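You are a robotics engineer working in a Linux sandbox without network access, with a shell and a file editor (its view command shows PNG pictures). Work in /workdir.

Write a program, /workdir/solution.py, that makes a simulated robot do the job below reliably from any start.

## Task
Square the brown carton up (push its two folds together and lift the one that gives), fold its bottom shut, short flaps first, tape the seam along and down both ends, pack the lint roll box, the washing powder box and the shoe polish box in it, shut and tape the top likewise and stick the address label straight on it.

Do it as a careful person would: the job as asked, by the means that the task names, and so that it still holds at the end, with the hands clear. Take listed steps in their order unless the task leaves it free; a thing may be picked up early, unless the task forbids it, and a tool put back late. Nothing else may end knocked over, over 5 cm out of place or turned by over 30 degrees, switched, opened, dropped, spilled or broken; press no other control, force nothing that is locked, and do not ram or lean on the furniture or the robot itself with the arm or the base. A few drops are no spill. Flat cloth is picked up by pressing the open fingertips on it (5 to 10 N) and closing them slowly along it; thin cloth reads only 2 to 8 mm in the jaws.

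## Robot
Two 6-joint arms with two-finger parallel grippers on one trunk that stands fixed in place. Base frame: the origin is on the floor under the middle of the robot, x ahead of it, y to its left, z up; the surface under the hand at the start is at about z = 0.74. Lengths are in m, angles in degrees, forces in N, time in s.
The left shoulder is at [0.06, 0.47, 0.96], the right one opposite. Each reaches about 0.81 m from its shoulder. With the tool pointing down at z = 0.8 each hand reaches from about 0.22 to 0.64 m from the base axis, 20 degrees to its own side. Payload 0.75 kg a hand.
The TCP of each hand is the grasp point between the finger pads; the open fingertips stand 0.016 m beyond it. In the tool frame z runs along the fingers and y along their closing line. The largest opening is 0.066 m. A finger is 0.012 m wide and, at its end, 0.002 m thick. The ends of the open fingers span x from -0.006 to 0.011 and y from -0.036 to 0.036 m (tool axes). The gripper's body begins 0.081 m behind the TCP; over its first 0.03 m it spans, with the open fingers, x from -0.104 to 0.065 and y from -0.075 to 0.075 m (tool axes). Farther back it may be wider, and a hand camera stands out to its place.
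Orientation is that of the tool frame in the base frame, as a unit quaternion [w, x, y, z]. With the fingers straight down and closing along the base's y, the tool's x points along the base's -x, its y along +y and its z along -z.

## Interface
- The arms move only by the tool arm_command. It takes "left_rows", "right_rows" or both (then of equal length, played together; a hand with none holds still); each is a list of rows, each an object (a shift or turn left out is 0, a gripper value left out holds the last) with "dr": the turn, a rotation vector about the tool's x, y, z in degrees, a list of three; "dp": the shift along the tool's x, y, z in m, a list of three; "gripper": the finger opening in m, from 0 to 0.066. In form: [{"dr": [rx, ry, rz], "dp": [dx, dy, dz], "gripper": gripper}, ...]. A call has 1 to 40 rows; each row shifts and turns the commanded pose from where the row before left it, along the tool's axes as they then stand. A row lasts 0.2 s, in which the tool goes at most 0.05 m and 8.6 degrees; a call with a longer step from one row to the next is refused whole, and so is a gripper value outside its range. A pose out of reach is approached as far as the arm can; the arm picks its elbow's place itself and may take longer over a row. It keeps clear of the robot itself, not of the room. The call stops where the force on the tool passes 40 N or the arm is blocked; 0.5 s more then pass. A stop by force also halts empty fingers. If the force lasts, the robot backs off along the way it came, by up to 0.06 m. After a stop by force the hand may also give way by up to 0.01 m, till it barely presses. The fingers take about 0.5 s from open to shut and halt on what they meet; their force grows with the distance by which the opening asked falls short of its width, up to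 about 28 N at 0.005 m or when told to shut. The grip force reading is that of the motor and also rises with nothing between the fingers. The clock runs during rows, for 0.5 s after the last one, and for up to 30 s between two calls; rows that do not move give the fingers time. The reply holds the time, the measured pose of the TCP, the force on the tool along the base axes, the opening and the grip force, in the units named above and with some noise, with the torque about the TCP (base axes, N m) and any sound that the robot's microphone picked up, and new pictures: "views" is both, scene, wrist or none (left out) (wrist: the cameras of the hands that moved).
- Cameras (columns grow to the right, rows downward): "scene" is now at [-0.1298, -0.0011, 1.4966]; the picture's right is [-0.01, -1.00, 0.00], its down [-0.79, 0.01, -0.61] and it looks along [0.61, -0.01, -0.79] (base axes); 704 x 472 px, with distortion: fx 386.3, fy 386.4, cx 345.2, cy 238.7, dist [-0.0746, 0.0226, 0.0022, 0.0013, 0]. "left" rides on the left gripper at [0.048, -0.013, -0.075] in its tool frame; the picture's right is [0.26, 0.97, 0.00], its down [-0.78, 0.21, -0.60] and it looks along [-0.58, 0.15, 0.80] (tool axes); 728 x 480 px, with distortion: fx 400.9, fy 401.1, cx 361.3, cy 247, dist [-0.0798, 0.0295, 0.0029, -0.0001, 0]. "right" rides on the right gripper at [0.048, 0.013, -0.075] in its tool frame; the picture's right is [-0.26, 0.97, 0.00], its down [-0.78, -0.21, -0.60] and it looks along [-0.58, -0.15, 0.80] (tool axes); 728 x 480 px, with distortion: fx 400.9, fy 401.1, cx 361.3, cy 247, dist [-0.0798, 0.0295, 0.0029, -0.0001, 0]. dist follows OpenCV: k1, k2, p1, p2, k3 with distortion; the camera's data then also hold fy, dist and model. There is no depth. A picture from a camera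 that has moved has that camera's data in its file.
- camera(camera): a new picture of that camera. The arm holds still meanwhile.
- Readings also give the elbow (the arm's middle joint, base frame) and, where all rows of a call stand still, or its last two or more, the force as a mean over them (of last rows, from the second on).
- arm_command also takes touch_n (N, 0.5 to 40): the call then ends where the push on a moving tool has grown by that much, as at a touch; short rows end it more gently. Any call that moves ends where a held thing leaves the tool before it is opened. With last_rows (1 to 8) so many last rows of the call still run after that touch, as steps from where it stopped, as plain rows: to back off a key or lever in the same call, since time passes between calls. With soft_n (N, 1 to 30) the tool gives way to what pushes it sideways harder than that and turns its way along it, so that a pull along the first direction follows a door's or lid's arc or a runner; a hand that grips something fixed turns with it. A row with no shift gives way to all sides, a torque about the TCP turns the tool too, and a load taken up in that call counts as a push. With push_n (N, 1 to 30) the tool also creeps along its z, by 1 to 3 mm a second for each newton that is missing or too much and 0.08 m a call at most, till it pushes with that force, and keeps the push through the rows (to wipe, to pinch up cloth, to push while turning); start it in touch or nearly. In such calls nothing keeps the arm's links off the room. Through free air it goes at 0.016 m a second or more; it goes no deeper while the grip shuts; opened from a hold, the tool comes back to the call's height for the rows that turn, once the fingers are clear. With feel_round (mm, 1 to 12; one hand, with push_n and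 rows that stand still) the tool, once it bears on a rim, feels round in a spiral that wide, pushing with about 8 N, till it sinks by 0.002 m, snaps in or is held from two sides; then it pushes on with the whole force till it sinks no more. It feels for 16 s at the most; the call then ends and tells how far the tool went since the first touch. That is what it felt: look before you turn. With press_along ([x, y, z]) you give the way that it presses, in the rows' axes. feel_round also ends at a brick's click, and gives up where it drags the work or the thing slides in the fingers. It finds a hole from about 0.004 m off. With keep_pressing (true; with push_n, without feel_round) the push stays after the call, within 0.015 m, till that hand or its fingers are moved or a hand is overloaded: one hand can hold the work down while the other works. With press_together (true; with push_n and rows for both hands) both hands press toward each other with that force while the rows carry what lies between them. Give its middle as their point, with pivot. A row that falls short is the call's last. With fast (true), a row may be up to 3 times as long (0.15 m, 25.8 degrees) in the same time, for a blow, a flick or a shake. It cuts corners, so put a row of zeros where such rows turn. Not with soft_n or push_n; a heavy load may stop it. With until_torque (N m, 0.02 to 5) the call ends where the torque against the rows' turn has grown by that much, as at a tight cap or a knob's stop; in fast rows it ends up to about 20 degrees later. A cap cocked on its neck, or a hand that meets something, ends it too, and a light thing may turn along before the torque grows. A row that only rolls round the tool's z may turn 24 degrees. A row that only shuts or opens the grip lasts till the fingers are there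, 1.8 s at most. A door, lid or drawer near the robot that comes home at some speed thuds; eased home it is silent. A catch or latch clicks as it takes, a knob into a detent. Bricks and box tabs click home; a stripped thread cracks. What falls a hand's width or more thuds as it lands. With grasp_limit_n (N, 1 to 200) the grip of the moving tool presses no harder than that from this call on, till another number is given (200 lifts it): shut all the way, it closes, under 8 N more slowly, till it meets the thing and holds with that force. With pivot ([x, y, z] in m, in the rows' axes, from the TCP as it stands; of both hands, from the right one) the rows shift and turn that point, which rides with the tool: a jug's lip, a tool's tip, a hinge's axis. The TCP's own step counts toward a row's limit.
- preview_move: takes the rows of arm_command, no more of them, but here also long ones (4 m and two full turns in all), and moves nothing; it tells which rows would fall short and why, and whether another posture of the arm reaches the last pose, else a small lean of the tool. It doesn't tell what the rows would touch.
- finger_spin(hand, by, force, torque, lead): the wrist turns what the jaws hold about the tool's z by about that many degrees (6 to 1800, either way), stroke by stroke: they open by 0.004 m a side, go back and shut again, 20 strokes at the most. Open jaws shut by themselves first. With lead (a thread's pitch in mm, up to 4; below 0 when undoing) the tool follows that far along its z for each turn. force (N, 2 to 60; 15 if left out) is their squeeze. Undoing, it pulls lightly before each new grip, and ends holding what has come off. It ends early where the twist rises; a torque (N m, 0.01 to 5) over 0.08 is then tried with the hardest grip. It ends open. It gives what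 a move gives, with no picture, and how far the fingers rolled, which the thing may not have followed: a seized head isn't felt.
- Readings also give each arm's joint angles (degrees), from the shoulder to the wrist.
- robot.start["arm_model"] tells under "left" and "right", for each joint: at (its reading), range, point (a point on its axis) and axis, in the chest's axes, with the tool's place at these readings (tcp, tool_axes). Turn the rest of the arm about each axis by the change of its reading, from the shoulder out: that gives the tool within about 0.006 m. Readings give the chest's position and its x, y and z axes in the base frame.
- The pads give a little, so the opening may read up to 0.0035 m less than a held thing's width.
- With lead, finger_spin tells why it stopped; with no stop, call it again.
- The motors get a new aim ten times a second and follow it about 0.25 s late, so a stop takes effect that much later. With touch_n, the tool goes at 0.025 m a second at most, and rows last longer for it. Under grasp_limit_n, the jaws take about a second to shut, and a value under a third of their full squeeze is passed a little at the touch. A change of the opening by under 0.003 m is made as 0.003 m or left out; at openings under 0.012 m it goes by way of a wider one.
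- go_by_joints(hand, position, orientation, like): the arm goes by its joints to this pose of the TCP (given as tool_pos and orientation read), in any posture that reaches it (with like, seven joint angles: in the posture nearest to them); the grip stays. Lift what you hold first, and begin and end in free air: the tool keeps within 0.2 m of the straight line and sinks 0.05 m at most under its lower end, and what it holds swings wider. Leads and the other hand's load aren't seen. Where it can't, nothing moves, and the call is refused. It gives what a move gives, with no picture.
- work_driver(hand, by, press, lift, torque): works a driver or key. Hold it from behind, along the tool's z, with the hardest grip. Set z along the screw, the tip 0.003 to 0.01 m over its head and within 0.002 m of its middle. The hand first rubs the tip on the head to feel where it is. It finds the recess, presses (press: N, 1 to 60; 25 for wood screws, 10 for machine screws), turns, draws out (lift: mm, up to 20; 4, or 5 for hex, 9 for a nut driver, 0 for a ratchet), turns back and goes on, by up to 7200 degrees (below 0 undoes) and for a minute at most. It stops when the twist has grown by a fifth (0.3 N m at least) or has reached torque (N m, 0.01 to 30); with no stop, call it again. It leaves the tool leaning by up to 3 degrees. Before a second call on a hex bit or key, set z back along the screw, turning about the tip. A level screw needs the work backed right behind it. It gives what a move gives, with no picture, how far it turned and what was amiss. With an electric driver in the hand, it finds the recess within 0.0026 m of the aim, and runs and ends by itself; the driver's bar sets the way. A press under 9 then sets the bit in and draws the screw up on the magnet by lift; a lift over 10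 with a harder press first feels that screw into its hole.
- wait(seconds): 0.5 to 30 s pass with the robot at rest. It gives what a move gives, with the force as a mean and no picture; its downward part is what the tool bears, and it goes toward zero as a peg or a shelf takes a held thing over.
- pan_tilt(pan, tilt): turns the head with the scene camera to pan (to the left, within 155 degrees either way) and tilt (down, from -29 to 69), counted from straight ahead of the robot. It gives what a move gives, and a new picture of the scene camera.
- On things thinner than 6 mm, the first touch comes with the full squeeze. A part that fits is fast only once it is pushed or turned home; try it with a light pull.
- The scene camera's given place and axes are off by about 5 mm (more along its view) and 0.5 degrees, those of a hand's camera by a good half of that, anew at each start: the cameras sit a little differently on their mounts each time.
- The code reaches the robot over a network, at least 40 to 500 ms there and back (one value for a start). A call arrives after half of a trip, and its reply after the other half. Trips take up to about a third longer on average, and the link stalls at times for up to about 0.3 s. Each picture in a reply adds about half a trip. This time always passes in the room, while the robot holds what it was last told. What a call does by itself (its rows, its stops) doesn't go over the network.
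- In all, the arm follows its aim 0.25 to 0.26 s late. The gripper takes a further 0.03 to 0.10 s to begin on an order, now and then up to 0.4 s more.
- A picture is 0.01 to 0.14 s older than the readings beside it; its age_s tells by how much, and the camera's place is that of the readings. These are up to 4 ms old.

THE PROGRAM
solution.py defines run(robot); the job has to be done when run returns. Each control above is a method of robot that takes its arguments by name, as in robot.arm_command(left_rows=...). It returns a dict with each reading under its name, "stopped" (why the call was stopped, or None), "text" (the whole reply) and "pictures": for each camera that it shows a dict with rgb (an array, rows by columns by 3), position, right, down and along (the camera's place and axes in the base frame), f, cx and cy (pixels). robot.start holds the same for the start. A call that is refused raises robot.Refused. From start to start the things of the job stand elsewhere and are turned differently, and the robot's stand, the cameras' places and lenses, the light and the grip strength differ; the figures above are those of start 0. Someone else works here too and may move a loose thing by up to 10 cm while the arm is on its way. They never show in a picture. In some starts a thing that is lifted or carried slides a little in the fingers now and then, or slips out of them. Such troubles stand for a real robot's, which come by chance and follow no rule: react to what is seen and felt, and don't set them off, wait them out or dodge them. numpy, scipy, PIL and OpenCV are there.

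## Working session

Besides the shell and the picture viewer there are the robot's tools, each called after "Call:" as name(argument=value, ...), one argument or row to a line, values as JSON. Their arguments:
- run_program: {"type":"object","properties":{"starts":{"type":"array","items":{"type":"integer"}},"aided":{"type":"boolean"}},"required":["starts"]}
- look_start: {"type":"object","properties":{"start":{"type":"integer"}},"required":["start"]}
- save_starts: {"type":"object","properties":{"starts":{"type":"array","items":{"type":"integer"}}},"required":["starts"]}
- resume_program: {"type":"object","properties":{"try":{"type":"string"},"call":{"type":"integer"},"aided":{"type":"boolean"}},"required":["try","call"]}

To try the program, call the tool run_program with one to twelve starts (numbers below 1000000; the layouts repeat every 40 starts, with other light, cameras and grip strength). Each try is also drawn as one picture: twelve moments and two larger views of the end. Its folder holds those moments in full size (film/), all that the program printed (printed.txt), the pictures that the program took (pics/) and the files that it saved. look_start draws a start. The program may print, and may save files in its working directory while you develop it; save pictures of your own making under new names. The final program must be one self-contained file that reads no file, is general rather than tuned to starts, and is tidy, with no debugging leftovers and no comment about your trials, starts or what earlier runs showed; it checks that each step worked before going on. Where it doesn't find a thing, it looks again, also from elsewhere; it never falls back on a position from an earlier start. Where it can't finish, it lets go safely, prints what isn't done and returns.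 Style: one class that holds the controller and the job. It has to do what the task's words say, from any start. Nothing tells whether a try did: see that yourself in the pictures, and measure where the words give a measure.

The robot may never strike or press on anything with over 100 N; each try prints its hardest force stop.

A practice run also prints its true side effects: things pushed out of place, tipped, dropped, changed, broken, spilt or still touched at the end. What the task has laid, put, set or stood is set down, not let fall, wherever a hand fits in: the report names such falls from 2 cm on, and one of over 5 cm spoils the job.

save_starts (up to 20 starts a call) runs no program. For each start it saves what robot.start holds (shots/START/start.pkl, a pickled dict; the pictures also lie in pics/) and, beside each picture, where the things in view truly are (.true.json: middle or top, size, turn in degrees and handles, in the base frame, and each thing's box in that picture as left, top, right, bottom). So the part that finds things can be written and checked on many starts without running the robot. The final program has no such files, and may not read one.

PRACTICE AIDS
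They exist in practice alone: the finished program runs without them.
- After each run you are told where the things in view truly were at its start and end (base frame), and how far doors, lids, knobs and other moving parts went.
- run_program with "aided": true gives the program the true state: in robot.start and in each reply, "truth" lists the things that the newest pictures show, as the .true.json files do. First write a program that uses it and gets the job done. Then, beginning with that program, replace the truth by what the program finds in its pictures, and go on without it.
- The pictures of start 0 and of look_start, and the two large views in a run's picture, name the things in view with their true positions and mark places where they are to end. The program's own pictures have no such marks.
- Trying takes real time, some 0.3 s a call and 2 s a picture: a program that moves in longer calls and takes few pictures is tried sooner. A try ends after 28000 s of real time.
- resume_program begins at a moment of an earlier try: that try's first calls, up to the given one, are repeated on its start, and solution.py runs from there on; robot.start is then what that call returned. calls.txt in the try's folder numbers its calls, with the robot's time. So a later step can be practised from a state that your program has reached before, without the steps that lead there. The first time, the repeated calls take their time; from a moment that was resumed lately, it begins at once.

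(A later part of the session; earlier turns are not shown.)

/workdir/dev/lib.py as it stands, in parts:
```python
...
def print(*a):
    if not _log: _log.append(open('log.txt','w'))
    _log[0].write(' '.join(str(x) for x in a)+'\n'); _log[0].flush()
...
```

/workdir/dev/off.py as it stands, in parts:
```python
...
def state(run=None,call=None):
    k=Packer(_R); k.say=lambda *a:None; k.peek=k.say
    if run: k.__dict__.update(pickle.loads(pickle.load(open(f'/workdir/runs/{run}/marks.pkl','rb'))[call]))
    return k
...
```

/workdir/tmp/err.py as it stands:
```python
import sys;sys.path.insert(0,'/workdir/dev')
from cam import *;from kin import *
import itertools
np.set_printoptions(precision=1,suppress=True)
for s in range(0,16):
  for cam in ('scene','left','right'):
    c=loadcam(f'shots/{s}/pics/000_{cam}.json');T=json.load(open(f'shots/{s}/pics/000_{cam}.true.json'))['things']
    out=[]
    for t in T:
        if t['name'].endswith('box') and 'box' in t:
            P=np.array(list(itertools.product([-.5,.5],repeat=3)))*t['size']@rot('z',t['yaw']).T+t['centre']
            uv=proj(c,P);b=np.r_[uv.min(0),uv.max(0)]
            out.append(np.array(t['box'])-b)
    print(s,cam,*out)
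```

```bash
cd /workdir && cat src/f_boxes.py src/h_flaps.py src/j_pack.py
```

```text
    # Sliding and carrying things

    def plan_slide(self, name, goal):
        """A hand and its waypoints that slide a thing to a goal with two fingertips pressed on its top."""
        start, top = self.things[name], TABLE + SHAPES[name][0][0][2]
        force = -Z * (4 if name in GOODS else 8)
        for leans, way, hand in itertools.product(((0, 0), (20, 20), (40, 10), (40, 40), (55, 20)), (90, -90), HANDS):
            ends = [(vec(*place[:2], top) + 0.008 * heading(place[2] + way), turn(Z, place[2] + way) @ turn(Y, -lean) @ DOWN)
                    for place, lean in zip((start, goal), leans)]
            path = [shifted(at(*ends[0]), 0.04 * Z), at(*ends[0], force=force), at(*ends[1], force=force),
                    shifted(at(*ends[1]), 0.04 * Z)]
            if self.workable(hand, path, opening=0.05, ignore=[name]):
                return hand, path
        return None

    def slide(self, name, goal):
        plan = self.plan_slide(name, goal)
        if plan is None:
            raise Failed(f"the {name} is out of reach")
        hand, (above, first, last, clear) = plan
        before = self.things[name]
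        self.approach(hand, plan[1], 0.05 if name in GOODS else OPEN)
        if self.refine(name, hand, "scene") and np.linalg.norm(self.things[name][:2] - before[:2]) < 0.008:
            self.settle(hand)
            self.go(hand, shifted(first, NONE), first, step=0.01, hold=1)
            self.go(hand, last, step=0.006, angle=2, hold=1)
            self.settle(hand, but=[Z], within=0.004)
            self.go(hand, shifted(last, NONE), clear, step=0.01)
        self.rest(hand)
        self.locate(name)

    def holding(self, place, grip, lift=0.0):
        """The waypoint at which a hand with this grip has its box at a place."""
        axes = turn(Z, place[2])
        return at(vec(*place[:2], TABLE + lift) + axes @ grip[0], axes @ grip[1], NONE)

    def box_grips(self, name, place, leans=(10, 25, -10, 40, -25, 55, -40)):
        """The hands and tool poses (in the box's axes) that can take a box where it lies."""
        size, grips = GOODS[name][1], []
        for lean, way in itertools.product(leans, (0, 180)):
            back = np.clip(lean / 45, -1, 1) * 0.015 * (abs(lean) > 20)
            grip = turn(Z, way) @ vec(-back, 0, size[2] - 0.008), turn(Z, way) @ turn(Y, -lean) @ DOWN
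            grips += [(hand, grip) for hand in sorted(HANDS, key=lambda hand: SIDE[hand] * place[1]) if self.workable(
                hand, [self.holding(place, grip, 0.06), self.holding(place, grip)], 0.001, opening=OPEN, ignore=[name])]
        return grips

    def plan_carry(self, name, choices, ignore=()):
        """The first of the choices of hand, grip and goal that works, with the least height at which the box gets there."""
        start, size = self.things[name], GOODS[name][1]
        others = [box for key, box in self.obstacles.items() if not key.startswith(name)]
        for hand, grip, goal in choices:
            goal = vec(*goal[:2], start[2] + wrap(goal[2] - start[2]))
            way = [on_table(place, size) for place in np.linspace(start, goal, 12)]
            lift = 0.015 + max([0] + [box[0][2] + box[2][2] + 0.005 - TABLE for box in others if clearance(way, [box]) < 0.01])
            path = [self.holding(place, grip, z) for place, z in
                    ((start, 0.06), (start, 0), (start, lift), (goal, lift), (goal, 0), (goal, max(lift, 0.06)))]
            if self.trace(hand, path[-2:]) and self.workable(hand, path, 0.001, opening=OPEN, ignore=[name, *ignore]):
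                return hand, grip, goal, lift, path
        return None

    def parking(self, name, zones, reach=0.7):
        """Choices that bring a box to a free place outside the zones, the nearest first."""
        start, size = self.things[name], GOODS[name][1]
        grips = self.box_grips(name, start)
        others = self.blocks_of(*(set(SHAPES) - {name}), "carton")
        spots = [vec(x, y) for x in np.arange(0.29, 0.63, 0.015) for y in np.arange(-0.36, 0.33, 0.02)]
        for spot in sorted(spots, key=lambda spot: np.linalg.norm(spot - start[:2])):
            for hand in HANDS:
                outward = spot - shoulder(hand)[:2]
                yaw = start[2] + wrap(0.5 * azimuth(outward) - start[2], 180)
                box = [on_table((*spot, yaw), size)]
                if np.linalg.norm(outward) < reach and clearance(box, zones) > 0.012 and clearance(box, others) > 0.032:
                    yield from ((hand, grip, (*spot, yaw)) for owner, grip in grips if owner == hand)

    def nearer_place(self, name):
        """Where a box that no hand can grip may be slid, so that one can."""
        start, size = self.things[name], GOODS[name][1]
        others = self.blocks_of(*(set(SHAPES) - {name}), "carton")
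        least = min(0.012, clearance(self.blocks_of(name), others) - 0.002)
        for distance, way, twist in itertools.product((0.04, 0.07, 0.1, 0.14), range(90, 271, 15), (0, 25, -25)):
            change = distance * heading(way) + twist * Z
            if (clearance([on_table(start + change * share, size) for share in np.linspace(0.2, 1, 5)], others) > least
                    and all(self.box_grips(name, start + change * share) for share in (1, 0.7))
                    and self.plan_slide(name, start + change)):
                return start + change
        return None

    def take_box(self, name, hand, grip, path):
        """Grips a box and lifts it a little; false if it is no longer there."""
        size = GOODS[name][1]
        self.approach(hand, path, OPEN)
        if not self.refine(name, hand):
            return False
        low = self.holding(self.things[name], grip)
        self.go(hand, shifted(low, 0.04 * Z))
        self.settle(hand, within=0.0015)
        if self.go(hand, low, step=0.01):
            self.settle(hand)
            self.set_grip(hand, 0, 10)
        if abs(self.width(hand) - size[1] + 0.001) > 0.005:
            self.let_go(hand)
            return False
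        self.forget(name)
        body = rod(vec(size[1] - size[0], 0, size[2]) / 2, vec(size[0] - size[1], 0, size[2]) / 2, size[1] / 2, 3)
        self.held[hand], self.payload[hand] = placed(body, (-grip[1].T @ grip[0], grip[1].T)), (1.0, NONE)
        return True

    def let_go(self, hand, opening=OPEN, away=0.06 * Z):
        self.held[hand], self.payload[hand] = np.zeros((0, 4)), (0.0, NONE)
        self.set_grip(hand, opening)
        self.shift(hand, away)

    def move_box(self, name, zones, reach=0.7):
        """Sets a box down outside the zones, or first slides it to where it can be gripped."""
        plan = self.plan_carry(name, self.parking(name, zones, reach))
        if plan is None:
            goal = self.nearer_place(name)
            if goal is None:
                raise Failed(f"the {name} can't be moved")
            return self.slide(name, goal)
        hand, grip, goal, lift, path = plan
        if self.take_box(name, hand, grip, path):
            if self.go(hand, shifted(self.aim[hand], lift * Z), path[3], shifted(path[4], 0.01 * Z), step=0.015, angle=5):
                self.go(hand, path[4], step=0.005)
            self.let_go(hand)
            self.note(name, goal)
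        self.rest(hand)
        self.locate(name)

    def clear(self, zones):
        """Takes the boxes out of the zones."""
        for _ in range(8):
            in_the_way = [name for name in GOODS if name in self.things and clearance(self.blocks_of(name), zones) < 0.002]
            if not in_the_way:
                return
            self.move_box(min(in_the_way, key=lambda name: self.things[name][1]), zones)
        raise Failed("the boxes can't be cleared away")

    # The standing carton. Its sides are the near and far end and the right and left long side.

    def stand(self, place, lower):
        """Notes where the carton stands with its upper flaps open; lower is the angle of the flaps beneath."""
        self.carton, self.lower = np.r_[place[:3], np.zeros(5)], lower
        self.height = TABLE + WALL + (0.001 if lower else FLAP)
        self.enclose()

    def enclose(self):
        axes = turn(Z, self.carton[2])
        points = np.concatenate(carton_model(self.height, self.lower)(self.carton)[0]) @ axes
        self.obstacles["carton"] = block(axes @ (points.min(0) + points.max(0)) / 2, self.carton[2], np.ptp(points, 0))

    def fit_carton(self, view, shift=NONE):
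        model = carton_model(self.height, self.lower)
        place, quality = fit([view], model, self.carton + np.r_[shift, np.zeros(5)], (0.02, 0.02, 10, 12, 15, 15, 15, 15), "card")
        return place, quality * coverage(view, model(place)[0], "card")

    def carton_stayed(self, within=0.012):
        """Measures the carton past the arms; false if it is no longer where it was."""
        place, quality = self.fit_carton(self.look())
        log("stayed", place, quality); self.say()
        stayed = quality > 0.1 and np.all(np.abs(place - self.carton)[:3] < vec(1, 1, 500) * within)
        if stayed:
            self.carton = place
        return stayed

    def find_carton(self):
        """Measures the carton with the arms out of the way, and searches for it if need be."""
        self.rest(*HANDS)
        for view in self.views():
            fits = [self.fit_carton(view)]
            if fits[0][1] < 0.13:
                model = carton_model(self.height, self.lower)
                shifts = itertools.product(np.linspace(-0.12, 0.12, 9), np.linspace(-0.12, 0.12, 9), range(-45, 46, 15))
                shifts = sorted(shifts, key=lambda shift: -coverage(view, model(self.carton + np.r_[shift, np.zeros(5)])[0], "card"))
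                fits += [self.fit_carton(view, shift) for shift in shifts[:25]]
            place = best_fit(fits, 0.12)
            log("carton", place, fits[0][1], max(f[1] for f in fits)); self.say()
            if place is not None:
                self.carton = place
                return self.enclose()
        raise Failed("the carton is lost from sight")

    def get_ready(self, plan, *openings):
        """Takes hands to the start of the paths that plan gives, and again if the carton has been moved meanwhile."""
        for _ in range(3):
            for (hand, path), opening in zip(plan().items(), itertools.cycle(openings)):
                self.approach(hand, path, opening)
            if self.carton_stayed():
                return plan()
            self.find_carton()
        raise Failed("the carton doesn't stay in its place")

    def rim(self):
        """The middle of the carton's upper face and the ways from there to its near end and to its right side."""
        return vec(*self.carton[:2], self.height + WALL + 0.001), heading(self.carton[2]), heading(self.carton[2] + 90 + self.carton[3])

    def together(self, *stages, **options):
        return self.move({hand: [stage[hand] for stage in stages] for hand in HANDS}, **options)

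    def at_short_flaps(self, place, lift=0.0):
        """Waypoints that pinch both upright short flaps; the place is the carton's x, y, heading and skew."""
        centre, along = vec(*place[:2], self.height + WALL + 0.05 + lift), heading(place[2])
        normal, right = heading(place[2] + place[3]), heading(place[2] + place[3] + 90)
        return {"left": at(centre + along * (LONG - 0.002) + normal * 0.012, frame(-normal * sin(18) - Z * cos(18), x=right), NONE),
                "right": at(centre - along * (LONG - 0.002), frame(-right * sin(12) - Z * cos(12), x=right), NONE)}

    def pinch(self, hand, path):
        self.go(hand, *path)
        self.settle(hand)
        self.set_grip(hand, 0)
        log("pinch", self.width(hand))

    def carry_carton(self, goal):
        """Carries the open carton to a goal by its short flaps and sets it square; the right hand keeps its hold."""
        def plan():
            stages = [self.at_short_flaps(*stage) for stage in ((self.carton, 0.06), (self.carton,), ((*goal, 0),), ((*goal, 0), 0.06))]
            return {hand: [stage[hand] for stage in stages] for hand in HANDS}

        for hand, path in reversed(self.get_ready(plan, 0.05).items()):
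            self.pinch(hand, path[:2])
        place = vec(*goal, 0 if self.lower else 2)
        self.together(self.at_short_flaps(self.carton, 0.006), self.at_short_flaps(place, 0.006), self.at_short_flaps(place),
                      step=0.008, angle=3, hold=1)
        self.carton[:4] = place
        self.peek()
        self.let_go("left", 0.05)
        self.enclose()

    def on_flap(self, side, angle, radius, offset=0.0, clear=0.0):
        """A point over a flap's outside, at a radius from its hinge; the offset goes to the left side or the near end."""
        middle, along, right = self.rim()
        out = (along, -along, right, -right)[side]
        hinge = middle + (out * (LONG - 0.002) - right * offset - 0.004 * Z if side < 2 else out * (SHORT - 0.002) + along * offset - 0.001 * Z)
        return hinge + radius * (Z * cos(angle) - out * sin(angle)) + clear * (out * cos(angle) + Z * sin(angle))

    def folding(self, flap):
        """Waypoints that fold a flap in. The finger's side bears down on its edge, so the carton doesn't slide."""
        way, offset, end = ((180, 0.01, 62), (-40, 0.04, 85), (-80, -0.01, 88), (130, 0.03, 80))[flap]
        way, start = heading(self.carton[2] + way), np.clip(self.carton[4 + flap], -25, 45)
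        path = [at(self.on_flap(flap, angle, FLAP, offset), sloping(way, np.interp(angle, (-25, 0, 20, 60, 88), (-22, 0, 3, 18, 36))),
                   vec(0.014, 0, -0.004), -(3, 4.5)[flap > 1] / sin(max(angle, 35)) * Z) for angle in np.linspace(start, end, 7)]
        return [shifted(path[0], 0.04 * Z), shifted(path[0], 0.012 * Z), shifted(path[0], NONE), *path]

    def fold(self, hand, flap):
        """Creases a flap, which then springs half way back."""
        self.approach(hand, self.folding(flap), 0)
        assert self.carton_stayed(0.03)
        path = self.folding(flap)
        self.go(hand, *path[:2])
        self.settle(hand)
        self.go(hand, *path[2:6], step=0.006); self.peek()
        self.go(hand, *path[6:], step=0.006, hold=1); self.peek()
        self.go(hand, *(shifted(path[-k], lift * Z) for k, lift in ((2, -0.005), (3, 0), (4, 0.005), (4, 0.03))), step=0.01); self.peek()
        self.carton[4 + flap] = 40

    def lift_off(self, hand, height=0.07):
        back = -unit(self.aim[hand][1][:, 2] * (1, 1, 0))
        self.go(hand, shifted(self.aim[hand], 0.02 * Z + 0.003 * back), shifted(self.aim[hand], height * Z + 0.03 * back), step=0.012)

    def pressing(self, flap, axes, tip, radius, offset, end, force):
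        """Waypoints on which a fingertip presses a creased flap down to an angle."""
        path = [at(self.on_flap(flap, angle, radius, offset, 0.002), axes, tip, -force * np.interp(angle, (50, 90), (0, 1)) * Z)
                for angle in np.linspace(45, end, 5)]
        return [shifted(path[0], 0.055 * Z), *path]

    def hold_down(self, hand, flap):
        """Keeps the near or the right flap shut with the fingertips."""
        assert self.carton_stayed(0.03)
        way, pitch, *press = (180, 35, 0.042, 0.03, 100, 6) if flap == NEAR else (-65, 58, 0.05, -0.035, 90, 11)
        path = self.pressing(flap, sloping(heading(self.carton[2] + way), pitch), vec(0.011, 0, 0.016), *press)
        self.go(hand, path[0])
        self.settle(hand)
        self.go(hand, *path[1:], step=0.008, hold=1); self.peek()
        self.carton[4 + flap] = press[2]

    def crease_far_flap(self):
        """Pinches the far flap against its wall, so that it stays in."""
        def plan():
            middle, along, right = self.rim()
            axes = frame(-right * sin(12) - Z * cos(12), x=right)
            inner = vec(0.0025, np.sign(axes[:, 1] @ along) * 0.034, 0.015)
            return self.pressing(FAR, axes, inner, 0.05, 0.005, 135, 4) + [at(self.on_flap(FAR, 180, 0.042, 0.005), axes)]

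        self.approach("right", plan(), OPEN)
        assert self.carton_stayed(0.03)
        path = plan()
        self.go("right", path[0])
        self.settle("right")
        self.go("right", *path[1:], step=0.006); self.peek()
        self.set_grip("right", 0, 10); self.peek()
        self.set_grip("right", OPEN)
        self.go("right", *(shifted(waypoint, NONE) for waypoint in path[-2::-1]), step=0.012); self.peek()
        self.carton[4 + FAR] = 98

    def straddling(self):
        """Waypoints that press the left flap shut too, with a fingertip of the left hand on each long flap."""
        middle, along, right = self.rim()
        holds = [at(middle + 0.065 * along, sloping(heading(self.carton[2] + way), pitch), vec(0.011, 0, 0.016), -14 * Z)
                 for way, pitch in ((185, 58), (195, 58), (195, 35))]
        return self.easiest("left", [[shifted(hold, z * Z - t * right) for z, t in ((0.09, 0.014), (0.04, 0.014), (0.02, 0.004), (0, 0))]
                                     + [hold] for hold in holds])

    def fold_flaps(self):
        """Folds the upper flaps in, the short ones first; the left hand ends holding them shut."""
        self.fold("left", NEAR)
        self.hold_down("left", NEAR)
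        self.let_go("right", away=0.055 * Z)
        self.fold("right", FAR)
        self.crease_far_flap(); self.mark("far")
        self.fold("right", RIGHT)
        self.hold_down("right", RIGHT)
        self.lift_off("left", 0.11); self.mark("right")
        self.shut_left_flap()

    def shut_left_flap(self):
        self.fold("left", LEFT)
        self.approach("left", self.straddling(), OPEN)
        assert self.carton_stayed(0.03)
        path = self.straddling()
        self.go("left", path[0])
        self.settle("left")
        self.go("left", *path[1:], step=0.008, hold=1); self.peek()
        self.lift_off("right")
        self.carton[4:] = 90
        self.enclose()

    # Turning the carton over. A fingertip holds on card only end on, or else slanting across its closing line.

    def at_ends(self, place, height, force=0.0, gap=0.0, roll=None):
        """Waypoints that hold the carton by its end walls. Given a roll, the right fingers are open to turn it."""
        centre, along = vec(*place[:2], TABLE + height), heading(place[2])
        if roll is None:
            left, right = slanting(-along, 50), slanting(along, -25)
        else:
            left, right = slanting(-along, 8, 78), turn(along, 25 - roll) @ frame(along - 0.14 * cos(roll) * Z, x=Z)
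        return {hand: at(centre - SIDE[hand] * along * (LONG + gap), axes, TIP, SIDE[hand] * along * force)
                for hand, axes in zip(HANDS, (left, right))}

    def turning(self, start, goal):
        """The stages in which the hands take the carton off its top flaps and set it on its bottom."""
        low, high = 0.072, 2 * WALL + FLAP - 0.072
        return ([self.at_ends(start, high + lift, force, gap, 0)
                 for lift, force, gap in ((0.04, 0, 0.025), (0, 0, 0.012), (0, 0, 0), (0, SQUEEZE, 0), (0.025, SQUEEZE, 0))]
                + [self.at_ends(goal, 0.02 + SHORT * sin(roll) + max(high * cos(roll), -low * cos(roll)), SQUEEZE, 0, roll)
                   for roll in (15, 35, 60, 120, 150, 180)]
                + [self.at_ends(goal, low + lift, force, gap, 180)
                   for lift, force, gap in ((0, SQUEEZE, 0), (0, 0, 0), (0, 0, 0.015), (0.05, 0, 0.03))])

    def packing_place(self):
        fixed = self.blocks_of("gun", "label")

        def merit(place):
            hands = np.concatenate([placed(hand_spheres(OPEN), stage[hand]) for stage in self.turning(place, place) for hand in HANDS])
            room = min(clearance(fixed, [on_table(place, (2 * LONG, 0.24, 0.1))]), *(gap_to(hands, box) for box in fixed))
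            return min(room, 0.022) - np.linalg.norm((place - PACKING) * (0.03, 0.03, 0.0002))

        return max((PACKING + (0, y, yaw) for y in np.linspace(-0.04, 0.06, 6) for yaw in range(-6, 25, 6)), key=merit)

    def each_hand(self, stages):
        return {hand: [stage[hand] for stage in stages] for hand in HANDS}

    def lift_across(self, goal):
        """Carries the shut carton to a goal between both hands."""
        height = self.height - TABLE + 0.02

        def stages():
            half = (0.04, 0, 0.03), (0, 0, 0.012), (0, 0, 0), (0, SQUEEZE, 0), (0.012, SQUEEZE, 0)
            return [self.at_ends(place, height + lift, force, gap) for place, order in ((self.carton, half), (goal, half[::-1]))
                    for lift, force, gap in order]

        self.get_ready(lambda: self.each_hand(stages()), 0)
        self.together(*stages()[:2])
        self.settle(*HANDS, within=0.004)
        self.together(*stages()[2:6], step=0.008, angle=4); self.peek()
        self.together(*stages()[6:], step=0.008); self.peek()
        self.carton[:3] = goal
        self.enclose()

    def turn_over(self):
        goal = self.packing_place()
        self.lift_across(goal); self.mark("across")
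        self.get_ready(lambda: self.each_hand(self.turning(self.carton, goal)), 0, OPEN)
        stages = self.turning(self.carton, goal)
        self.together(*stages[:2])
        self.settle(*HANDS)
        self.together(*stages[2:5], step=0.006); self.peek()
        self.together(*stages[5:8], step=0.01, angle=5); self.peek()
        self.together(*stages[8:11], step=0.01, angle=5); self.peek()
        self.together(*stages[11:], step=0.006); self.peek()
        self.stand(goal, 90)
        self.find_carton()

    def bend_left_flap(self, angle):
        """Bends the far long flap out of the hand's way or back up, while the left hand holds the carton."""
        def plan():
            start, axes = self.carton[4 + LEFT], sloping(heading(self.carton[2] - 5), 60)
            hold = at(self.on_flap(RIGHT, 0, 0.03, 0.02), sloping(heading(self.carton[2] + 180), 78), NONE)
            path = []
            for share, via in zip(np.linspace(0.3, 1, 6), np.linspace(start, angle, 6)):
                force = share * self.on_flap(LEFT, via, 0, clear=1) - share * self.on_flap(LEFT, via, 0)
                path.append(at(self.on_flap(LEFT, via, 0.058, 0.01, -0.003), axes, TIP, 8 * force) if angle < start else
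                            at(self.on_flap(LEFT, via, FLAP, 0.01, 0.006), axes, NONE, -4.5 * force))
            first = shifted(path[0], 0.015 * np.sign(start - angle) * self.rim()[2])
            last = shifted(path[-2], 0.015 * np.sign(start - angle) * self.rim()[2] + 0.07 * Z)
            return {"left": [shifted(hold, 0.09 * Z), hold, *(loaded(hold, -waypoint[2][:3] * (1, 1, 0) - 4 * Z) for waypoint in path), hold],
                    "right": [shifted(first, 0.05 * Z), first, *path, last]}

        paths = self.get_ready(plan, 0.045, 0)
        self.pinch("left", paths["left"][:2])
        self.go("right", *paths["right"][:2])
        self.settle("right")
        self.move({hand: path[2:-1] for hand, path in paths.items()}, step=0.006, hold=1); self.peek()
        self.move({hand: path[-1:] for hand, path in paths.items()}, step=0.008); self.peek()
        self.let_go("left", 0.045, 0.09 * Z)
        self.carton[4 + LEFT] = 0.6 * angle - 8 * np.sign(angle + 1)
        self.enclose()
        self.find_carton()
```

```bash
cd /workdir && cat dev/off.py dev/lay2.py; cat dev/logs.sh dev/t.sh dev/g.sh; sed -n 1,40p src/g_square.py
```

```text
from kept import *
job.log=print
class _R: start=pickle.load(open('/workdir/shots/0/start.pkl','rb'))
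def state(run=None,call=None):
    k=Packer(_R); k.say=lambda *a:None; k.peek=k.say
    if run: k.__dict__.update(pickle.loads(pickle.load(open(f'/workdir/runs/{run}/marks.pkl','rb'))[call]))
    return k
def why(h,W):
    for q in inverse(h,W[0]):
        o=[]
        for w in W:
            q=nearest(h,w,q)
            if q is None: o.append('far'); break
            o.append(' '.join(f'{x:.0f}' for x in q)+('!' if margin(q)<2 else ''))
        print(' | '.join(o))
def best(k,h,W,**o):
    P=k.trace(h,W)
    if not P: return None
    p=max(P,key=lambda p:k.ease(h,p)); return round(float(k.ease(h,p)),2),round(float(k.room(h,p,**o).min()*1000))
def getview(run,i=-1):
    n,s,t,e,(c,th,w)=load(run)[i]; v=corrected(s,e[s['camera']]); v['colour']=log_colour(v['rgb'])-w[s['camera']]; return v,t,c
def facegap(k,h,w,opening,flaps=None,skip=10):
    c=k.carton.copy()
    if flaps is not None: c[4:]=flaps
    S=placed(np.r_[hand_spheres(opening),k.held[h]][skip:],w); g=[]
    for f in carton_model(k.height,k.lower)(c)[0]:
        u,v=f[1]-f[0],f[2]-f[1]; g.append(gap_to(S,(f.mean(0),np.c_[unit(u),unit(v),unit(np.cross(u,v))],vec(np.linalg.norm(u)/2,np.linalg.norm(v)/2,.001))))
    return round(min(g)*1000)
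from kept import *
def layout(n):
    T={t['name']:t for t in json.load(open(f'/workdir/shots/{n}/pics/000_scene.true.json'))['things']}
    t=T['brown carton inside']; c=vec(*t['top'][:2],0)+turn(Z,t['yaw'])@vec(.075,.045,0); L={'flat':vec(c[0],c[1],wrap(t['yaw']+180))}
    if 'red tape gun' in T: t=T['red tape gun']; L['gun']=vec(*t['centre'][:2],t['yaw'])
    else: L['gun']=vec(.42,-.5,10)
    for b in list(GOODS)+['address label']: t=T[b]; L[b.replace('address ','')]=vec(*t['centre'][:2],wrap(t['yaw']+90,180))
    return L
S=300
def px(p): return np.round(np.stack([(0.42-p[...,1])*S,(0.75-p[...,0])*S],-1)).astype(np.int32)
def rect(im,p,size,col,off=0,th=-1):
    q=quad(vec(p[0],p[1],0)+heading(p[2])*off,heading(p[2])*size[0]/2,heading(p[2]+90)*size[1]/2)
    cv2.fillPoly(im,[px(q)],col) if th<0 else cv2.polylines(im,[px(q)],True,col,th)
def plot(L,n):
    im=np.full((int(.6*S),int(1.02*S),3),235,np.uint8); im[-1]=0; im[:,-1]=0
    cv2.line(im,tuple(px(vec(.222,.5))),tuple(px(vec(.222,-.7))),(150,150,150))
    rect(im,L['flat'],FLAT,(200,160,110)); rect(im,L['label'],(.12,.118),(60,60,80),.026); rect(im,L['label'],LABEL,(255,255,255))
    for f in gun_model(L['gun'])[0]: cv2.fillPoly(im,[px(f)],(230,120,0))
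    for b,col in zip(GOODS,((0,170,0),(0,80,255),(220,0,0))): rect(im,L[b],GOODS[b][1],col)
    cv2.putText(im,str(n),(3,15),0,.5,(0,0,0)); return im
if __name__=='__main__':
    ims=[]
    for n in range(40):
        L=layout(n); im=plot(L,n); rect(im,(.36,-.08,150),(.227,.157),(0,0,0),th=1); ims.append(im)
    sheet(ims,6)
    A=np.array([[*layout(n)['gun'],*layout(n)['label']] for n in range(40)]); print(A.min(0),A.max(0),np.median(A,0))
#!/bin/bash
# logs of the latest run: logs.sh [tail] [width]
cd /workdir; N=$(ls runs | sed 's/_.*//' | sort -n | tail -1); for r in runs/${N}_*; do echo "--- $r"; tail -${1:-40} $r/log.txt | cut -c1-${2:-220}; done
#!/bin/bash
/workdir/dev/logs.sh ${1:-150} | grep -B1 ' T \|stopp\|Fail\|== mark\|heard' | grep -v '^--$' | sed 's/ q\[[^]]*\]//; s/  */ /g'
#!/bin/bash
/workdir/dev/logs.sh ${1:-60} | sed 's/  */ /g; s/ grip \[\([^ ]*\) [^]]*\]/ \1/; s/ r \[.*heard/ heard/; s/ w0.*//; s/T gun //; s/roller s,t,z//; s/np.float64//g' | sed -E 's/([0-9]\.[0-9]{3})[0-9]+/\1/g'

    # Squaring the carton up

    def shutting_place(self):
        room = [clearance(self.blocks_of("gun", "label"), [on_table(place, (2 * LONG, 2 * SHORT, 0.1)),
                                                           on_table(place, (0.36, 0.07, 0.1))]) for place in SHUTTING]
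        return SHUTTING[np.minimum(room, 0.035).argmax()]

    def at_folds(self, place, gap=0.0, lift=0.0, angle=0.0, push=0.0):
        """Waypoints with a fingertip at each fold of the carton, which opens by an angle round its flat place."""
        along, fold = heading(place[2]), 0.15 * (Z * sin(angle) + heading(place[2]) * (1 - cos(angle)))
        middle = vec(*place[:2], TABLE + lift) - along * 0.085 * (angle / 90)**2
        thrust = push * unit(FLAT[0] * along - fold)
        return {hand: at(middle - SIDE[hand] * along * (FLAT[0] / 2 + gap) + rise,
                         frame(SIDE[hand] * along * sin(lean) - Z * cos(lean), y=along), FOLD_TIP[hand], SIDE[hand] * thrust)
                for hand, lean, rise in (("left", 10 + 0.35 * angle, (0.002 + 0.0001 * angle) * Z), ("right", 6, fold + 0.008 * Z))}

    def squaring_zones(self, place):
        """The parts of the table that are needed to bring the flat carton to a place, square it there and stand it up."""
        shutting = self.shutting_place()
        return ([blocks("flat", via)[0] for via in np.linspace(self.things["flat"], place, 5)[1:]]
                + [on_table(place, (0.45, 0.06, 0.1)), on_table((STANDING + shutting) / 2, (0.26, 0.2, 0.1))])

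    def squaring_place(self):
        """The place to square the carton at: clear of the gun and the feeder, and of as many boxes as can be."""
        start, fixed, choices = self.things["flat"], self.blocks_of("gun", "label"), []
        least = min(0.008, clearance(fixed, blocks("flat", start)))
        grid = itertools.product(np.arange(0.34, 0.43, 0.02), np.arange(-0.18, 0.03, 0.015), range(78, 126, 6))
        for place in [start, *np.array(list(grid))]:
            zones = self.squaring_zones(place)
            if place[0] > 0.335 and footprint(zones[3])[:, 0].min() > 0.19 and clearance(fixed, zones[3:]) > 0:
                in_the_way = sum(clearance(self.blocks_of(name), zones) < 0.002 for name in GOODS)
                choices.append((in_the_way + max(0, 2 - clearance(fixed, zones[3:]) / 0.01) + abs(place[2] - 100) / 100
                                + max(0, least - clearance(fixed, zones)) / 0.003 + abs(place[1] + 0.08) * 3
                                + 0.4 * (place is not start), tuple(place)))
        for _, place in sorted(choices):
            stages = [self.at_folds(place, 0.012, 0.012, angle) for angle in (0, 45, 90)]
            if all(self.workable(hand, [stage[hand] for stage in stages], ignore=["flat", *GOODS], opening=FOLD_OPENING[hand])
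                   for hand in HANDS) and self.workable("right", self.standing_path(vec(*(place - 0.04 * heading(place[2])), 80))):
                return vec(*place)
```

```bash
cd /workdir && cat dev/kept.py | head -30; ls runs/119_start0 runs/119_start0/pics | head -40; cd dev; python -c "
from off import *
k=state('119_start0',396); print(k.carton,k.things,k.height); print(k.obstacles.keys())
"; python lay2.py
```

```text
import sys,pickle; sys.path.insert(0,'/workdir/dev')
from job import *
import job
np.set_printoptions(precision=3,suppress=True,linewidth=200)
def load(run):
    K=pickle.load(open(f'/workdir/runs/{run}/kept.pkl','rb'))
    return [(n,{**v,'rgb':cv2.imdecode(v['rgb'],1)},t,e,pickle.loads(s)) for n,v,t,e,s in K]
def topview(v,z,c=(.45,0),ext=(.3,.55),res=.001):
    P=np.stack(np.meshgrid(c[0]-np.arange(-ext[0],ext[0],res),c[1]-np.arange(-ext[1],ext[1],res),[z],indexing='ij'),-1)[:,:,0]
    u=project(v,P).astype(np.float32); return cv2.remap(v['rgb'],u[...,0],u[...,1],cv2.INTER_CUBIC)
import json
from err import pnp
def startview(n,true=True):
    s=pickle.load(open(f'/workdir/shots/{n}/start.pkl','rb')); p=s['pictures']['scene']; T=json.load(open(f'/workdir/shots/{n}/pics/000_scene.true.json'))['things']
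    v={**p,'camera':'scene','place':np.array(p['position']),'axes':frame(np.array(p['along']),x=np.array(p['right']))}
    if true:
        r=pnp({k:x for k,x in p.items() if k!='rgb'},[t for t in T if t['name'].endswith(('box','label','block'))],704,472)
        if r: v['axes']=from_vector(r[0][:3])@v['axes']; v['place']=v['place']+r[0][3:]/1000
    class R: start=s
    k=Packer(R); v['arms']=[k.spheres(h,k.joints(h)) for h in HANDS]
    return v,{t['name']:t for t in T}
def draw(v,edges,col=(0,255,255),crop=True,zoom=2,faces=(),pad=25):
    u=project(v,edges); H,W=v['rgb'].shape[:2]
    x0,y0=np.maximum(u.min((0,1))-pad,0).astype(int); x1,y1=np.minimum(u.max((0,1))+pad,(W,H)).astype(int)
    im=cv2.resize(v['rgb'][y0:y1,x0:x1],None,fx=zoom,fy=zoom,interpolation=cv2.INTER_CUBIC)
    P=np.concatenate([np.linspace(a,b,int(np.linalg.norm(a-b)/.005)+1) for a,b in edges]); P=P[in_sight(v,P,faces)]
    for p in (project(v,P)-(x0,y0)+.5)*zoom-.5: cv2.circle(im,tuple(np.round(p).astype(int).tolist()),1 if zoom>2.5 else 0,col,-1)
    return im
def sheet(ims,cols,f='/workdir/tmp/m.png',h=None):
    if h: ims=[cv2.resize(i,None,fx=min(h/i.shape[0],1.5*h/i.shape[1]),fy=min(h/i.shape[0],1.5*h/i.shape[1]),interpolation=cv2.INTER_AREA) for i in ims]
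runs/119_start0:
calls.txt
film
film.png
kept.pkl
lags.pkl
log.txt
marks.pkl
pics
printed.txt
solution.py

runs/119_start0/pics:
412_scene.json
412_scene.png
422_scene.json
422_scene.png
425_scene.json
425_scene.png
427_scene.json
427_scene.png
429_scene.json
429_scene.png
431_scene.json
431_scene.png
438_scene.json
438_scene.png
445_scene.json
445_scene.png
452_scene.json
452_scene.png
454_scene.json
454_scene.png
461_scene.json
461_scene.png
466_scene.json
466_scene.png
473_scene.json
473_scene.png
475_scene.json
[  0.3413   0.0006  91.6178  -0.0892   3.1499   1.0287   2.2962 -27.13  ] {'gun': array([ 0.4455, -0.4026,  4.7597]), 'label': array([0.5497, 0.2224, 0.2587]), 'flat': array([ 0.403 , -0.0677, 89.5542]), 'lint roll box': array([ 0.5969,  0.0803, 47.3103]), 'washing powder box': array([ 0.6315, -0.0966, 96.6334]), 'shoe polish box': array([ 0.6031, -0.204 , 92.0372]), 'tube': array([ 0.4076, -0.0567, 88.7954, 80.9733])} 0.794
dict_keys(['platform', 'leaflets', 'other work', 'head', 'label 0', 'lint roll box 0', 'washing powder box 0', 'shoe polish box 0', 'carton', 'gun 0', 'gun 1', 'gun 2', 'gun 3', 'gun 4'])
[  0.344  -0.503 -11.      0.355   0.12  -39.   ] [ 0.514 -0.317 32.     0.6    0.343 34.   ] [ 0.42   -0.4165  5.      0.4915  0.2245  0.5   ]
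```

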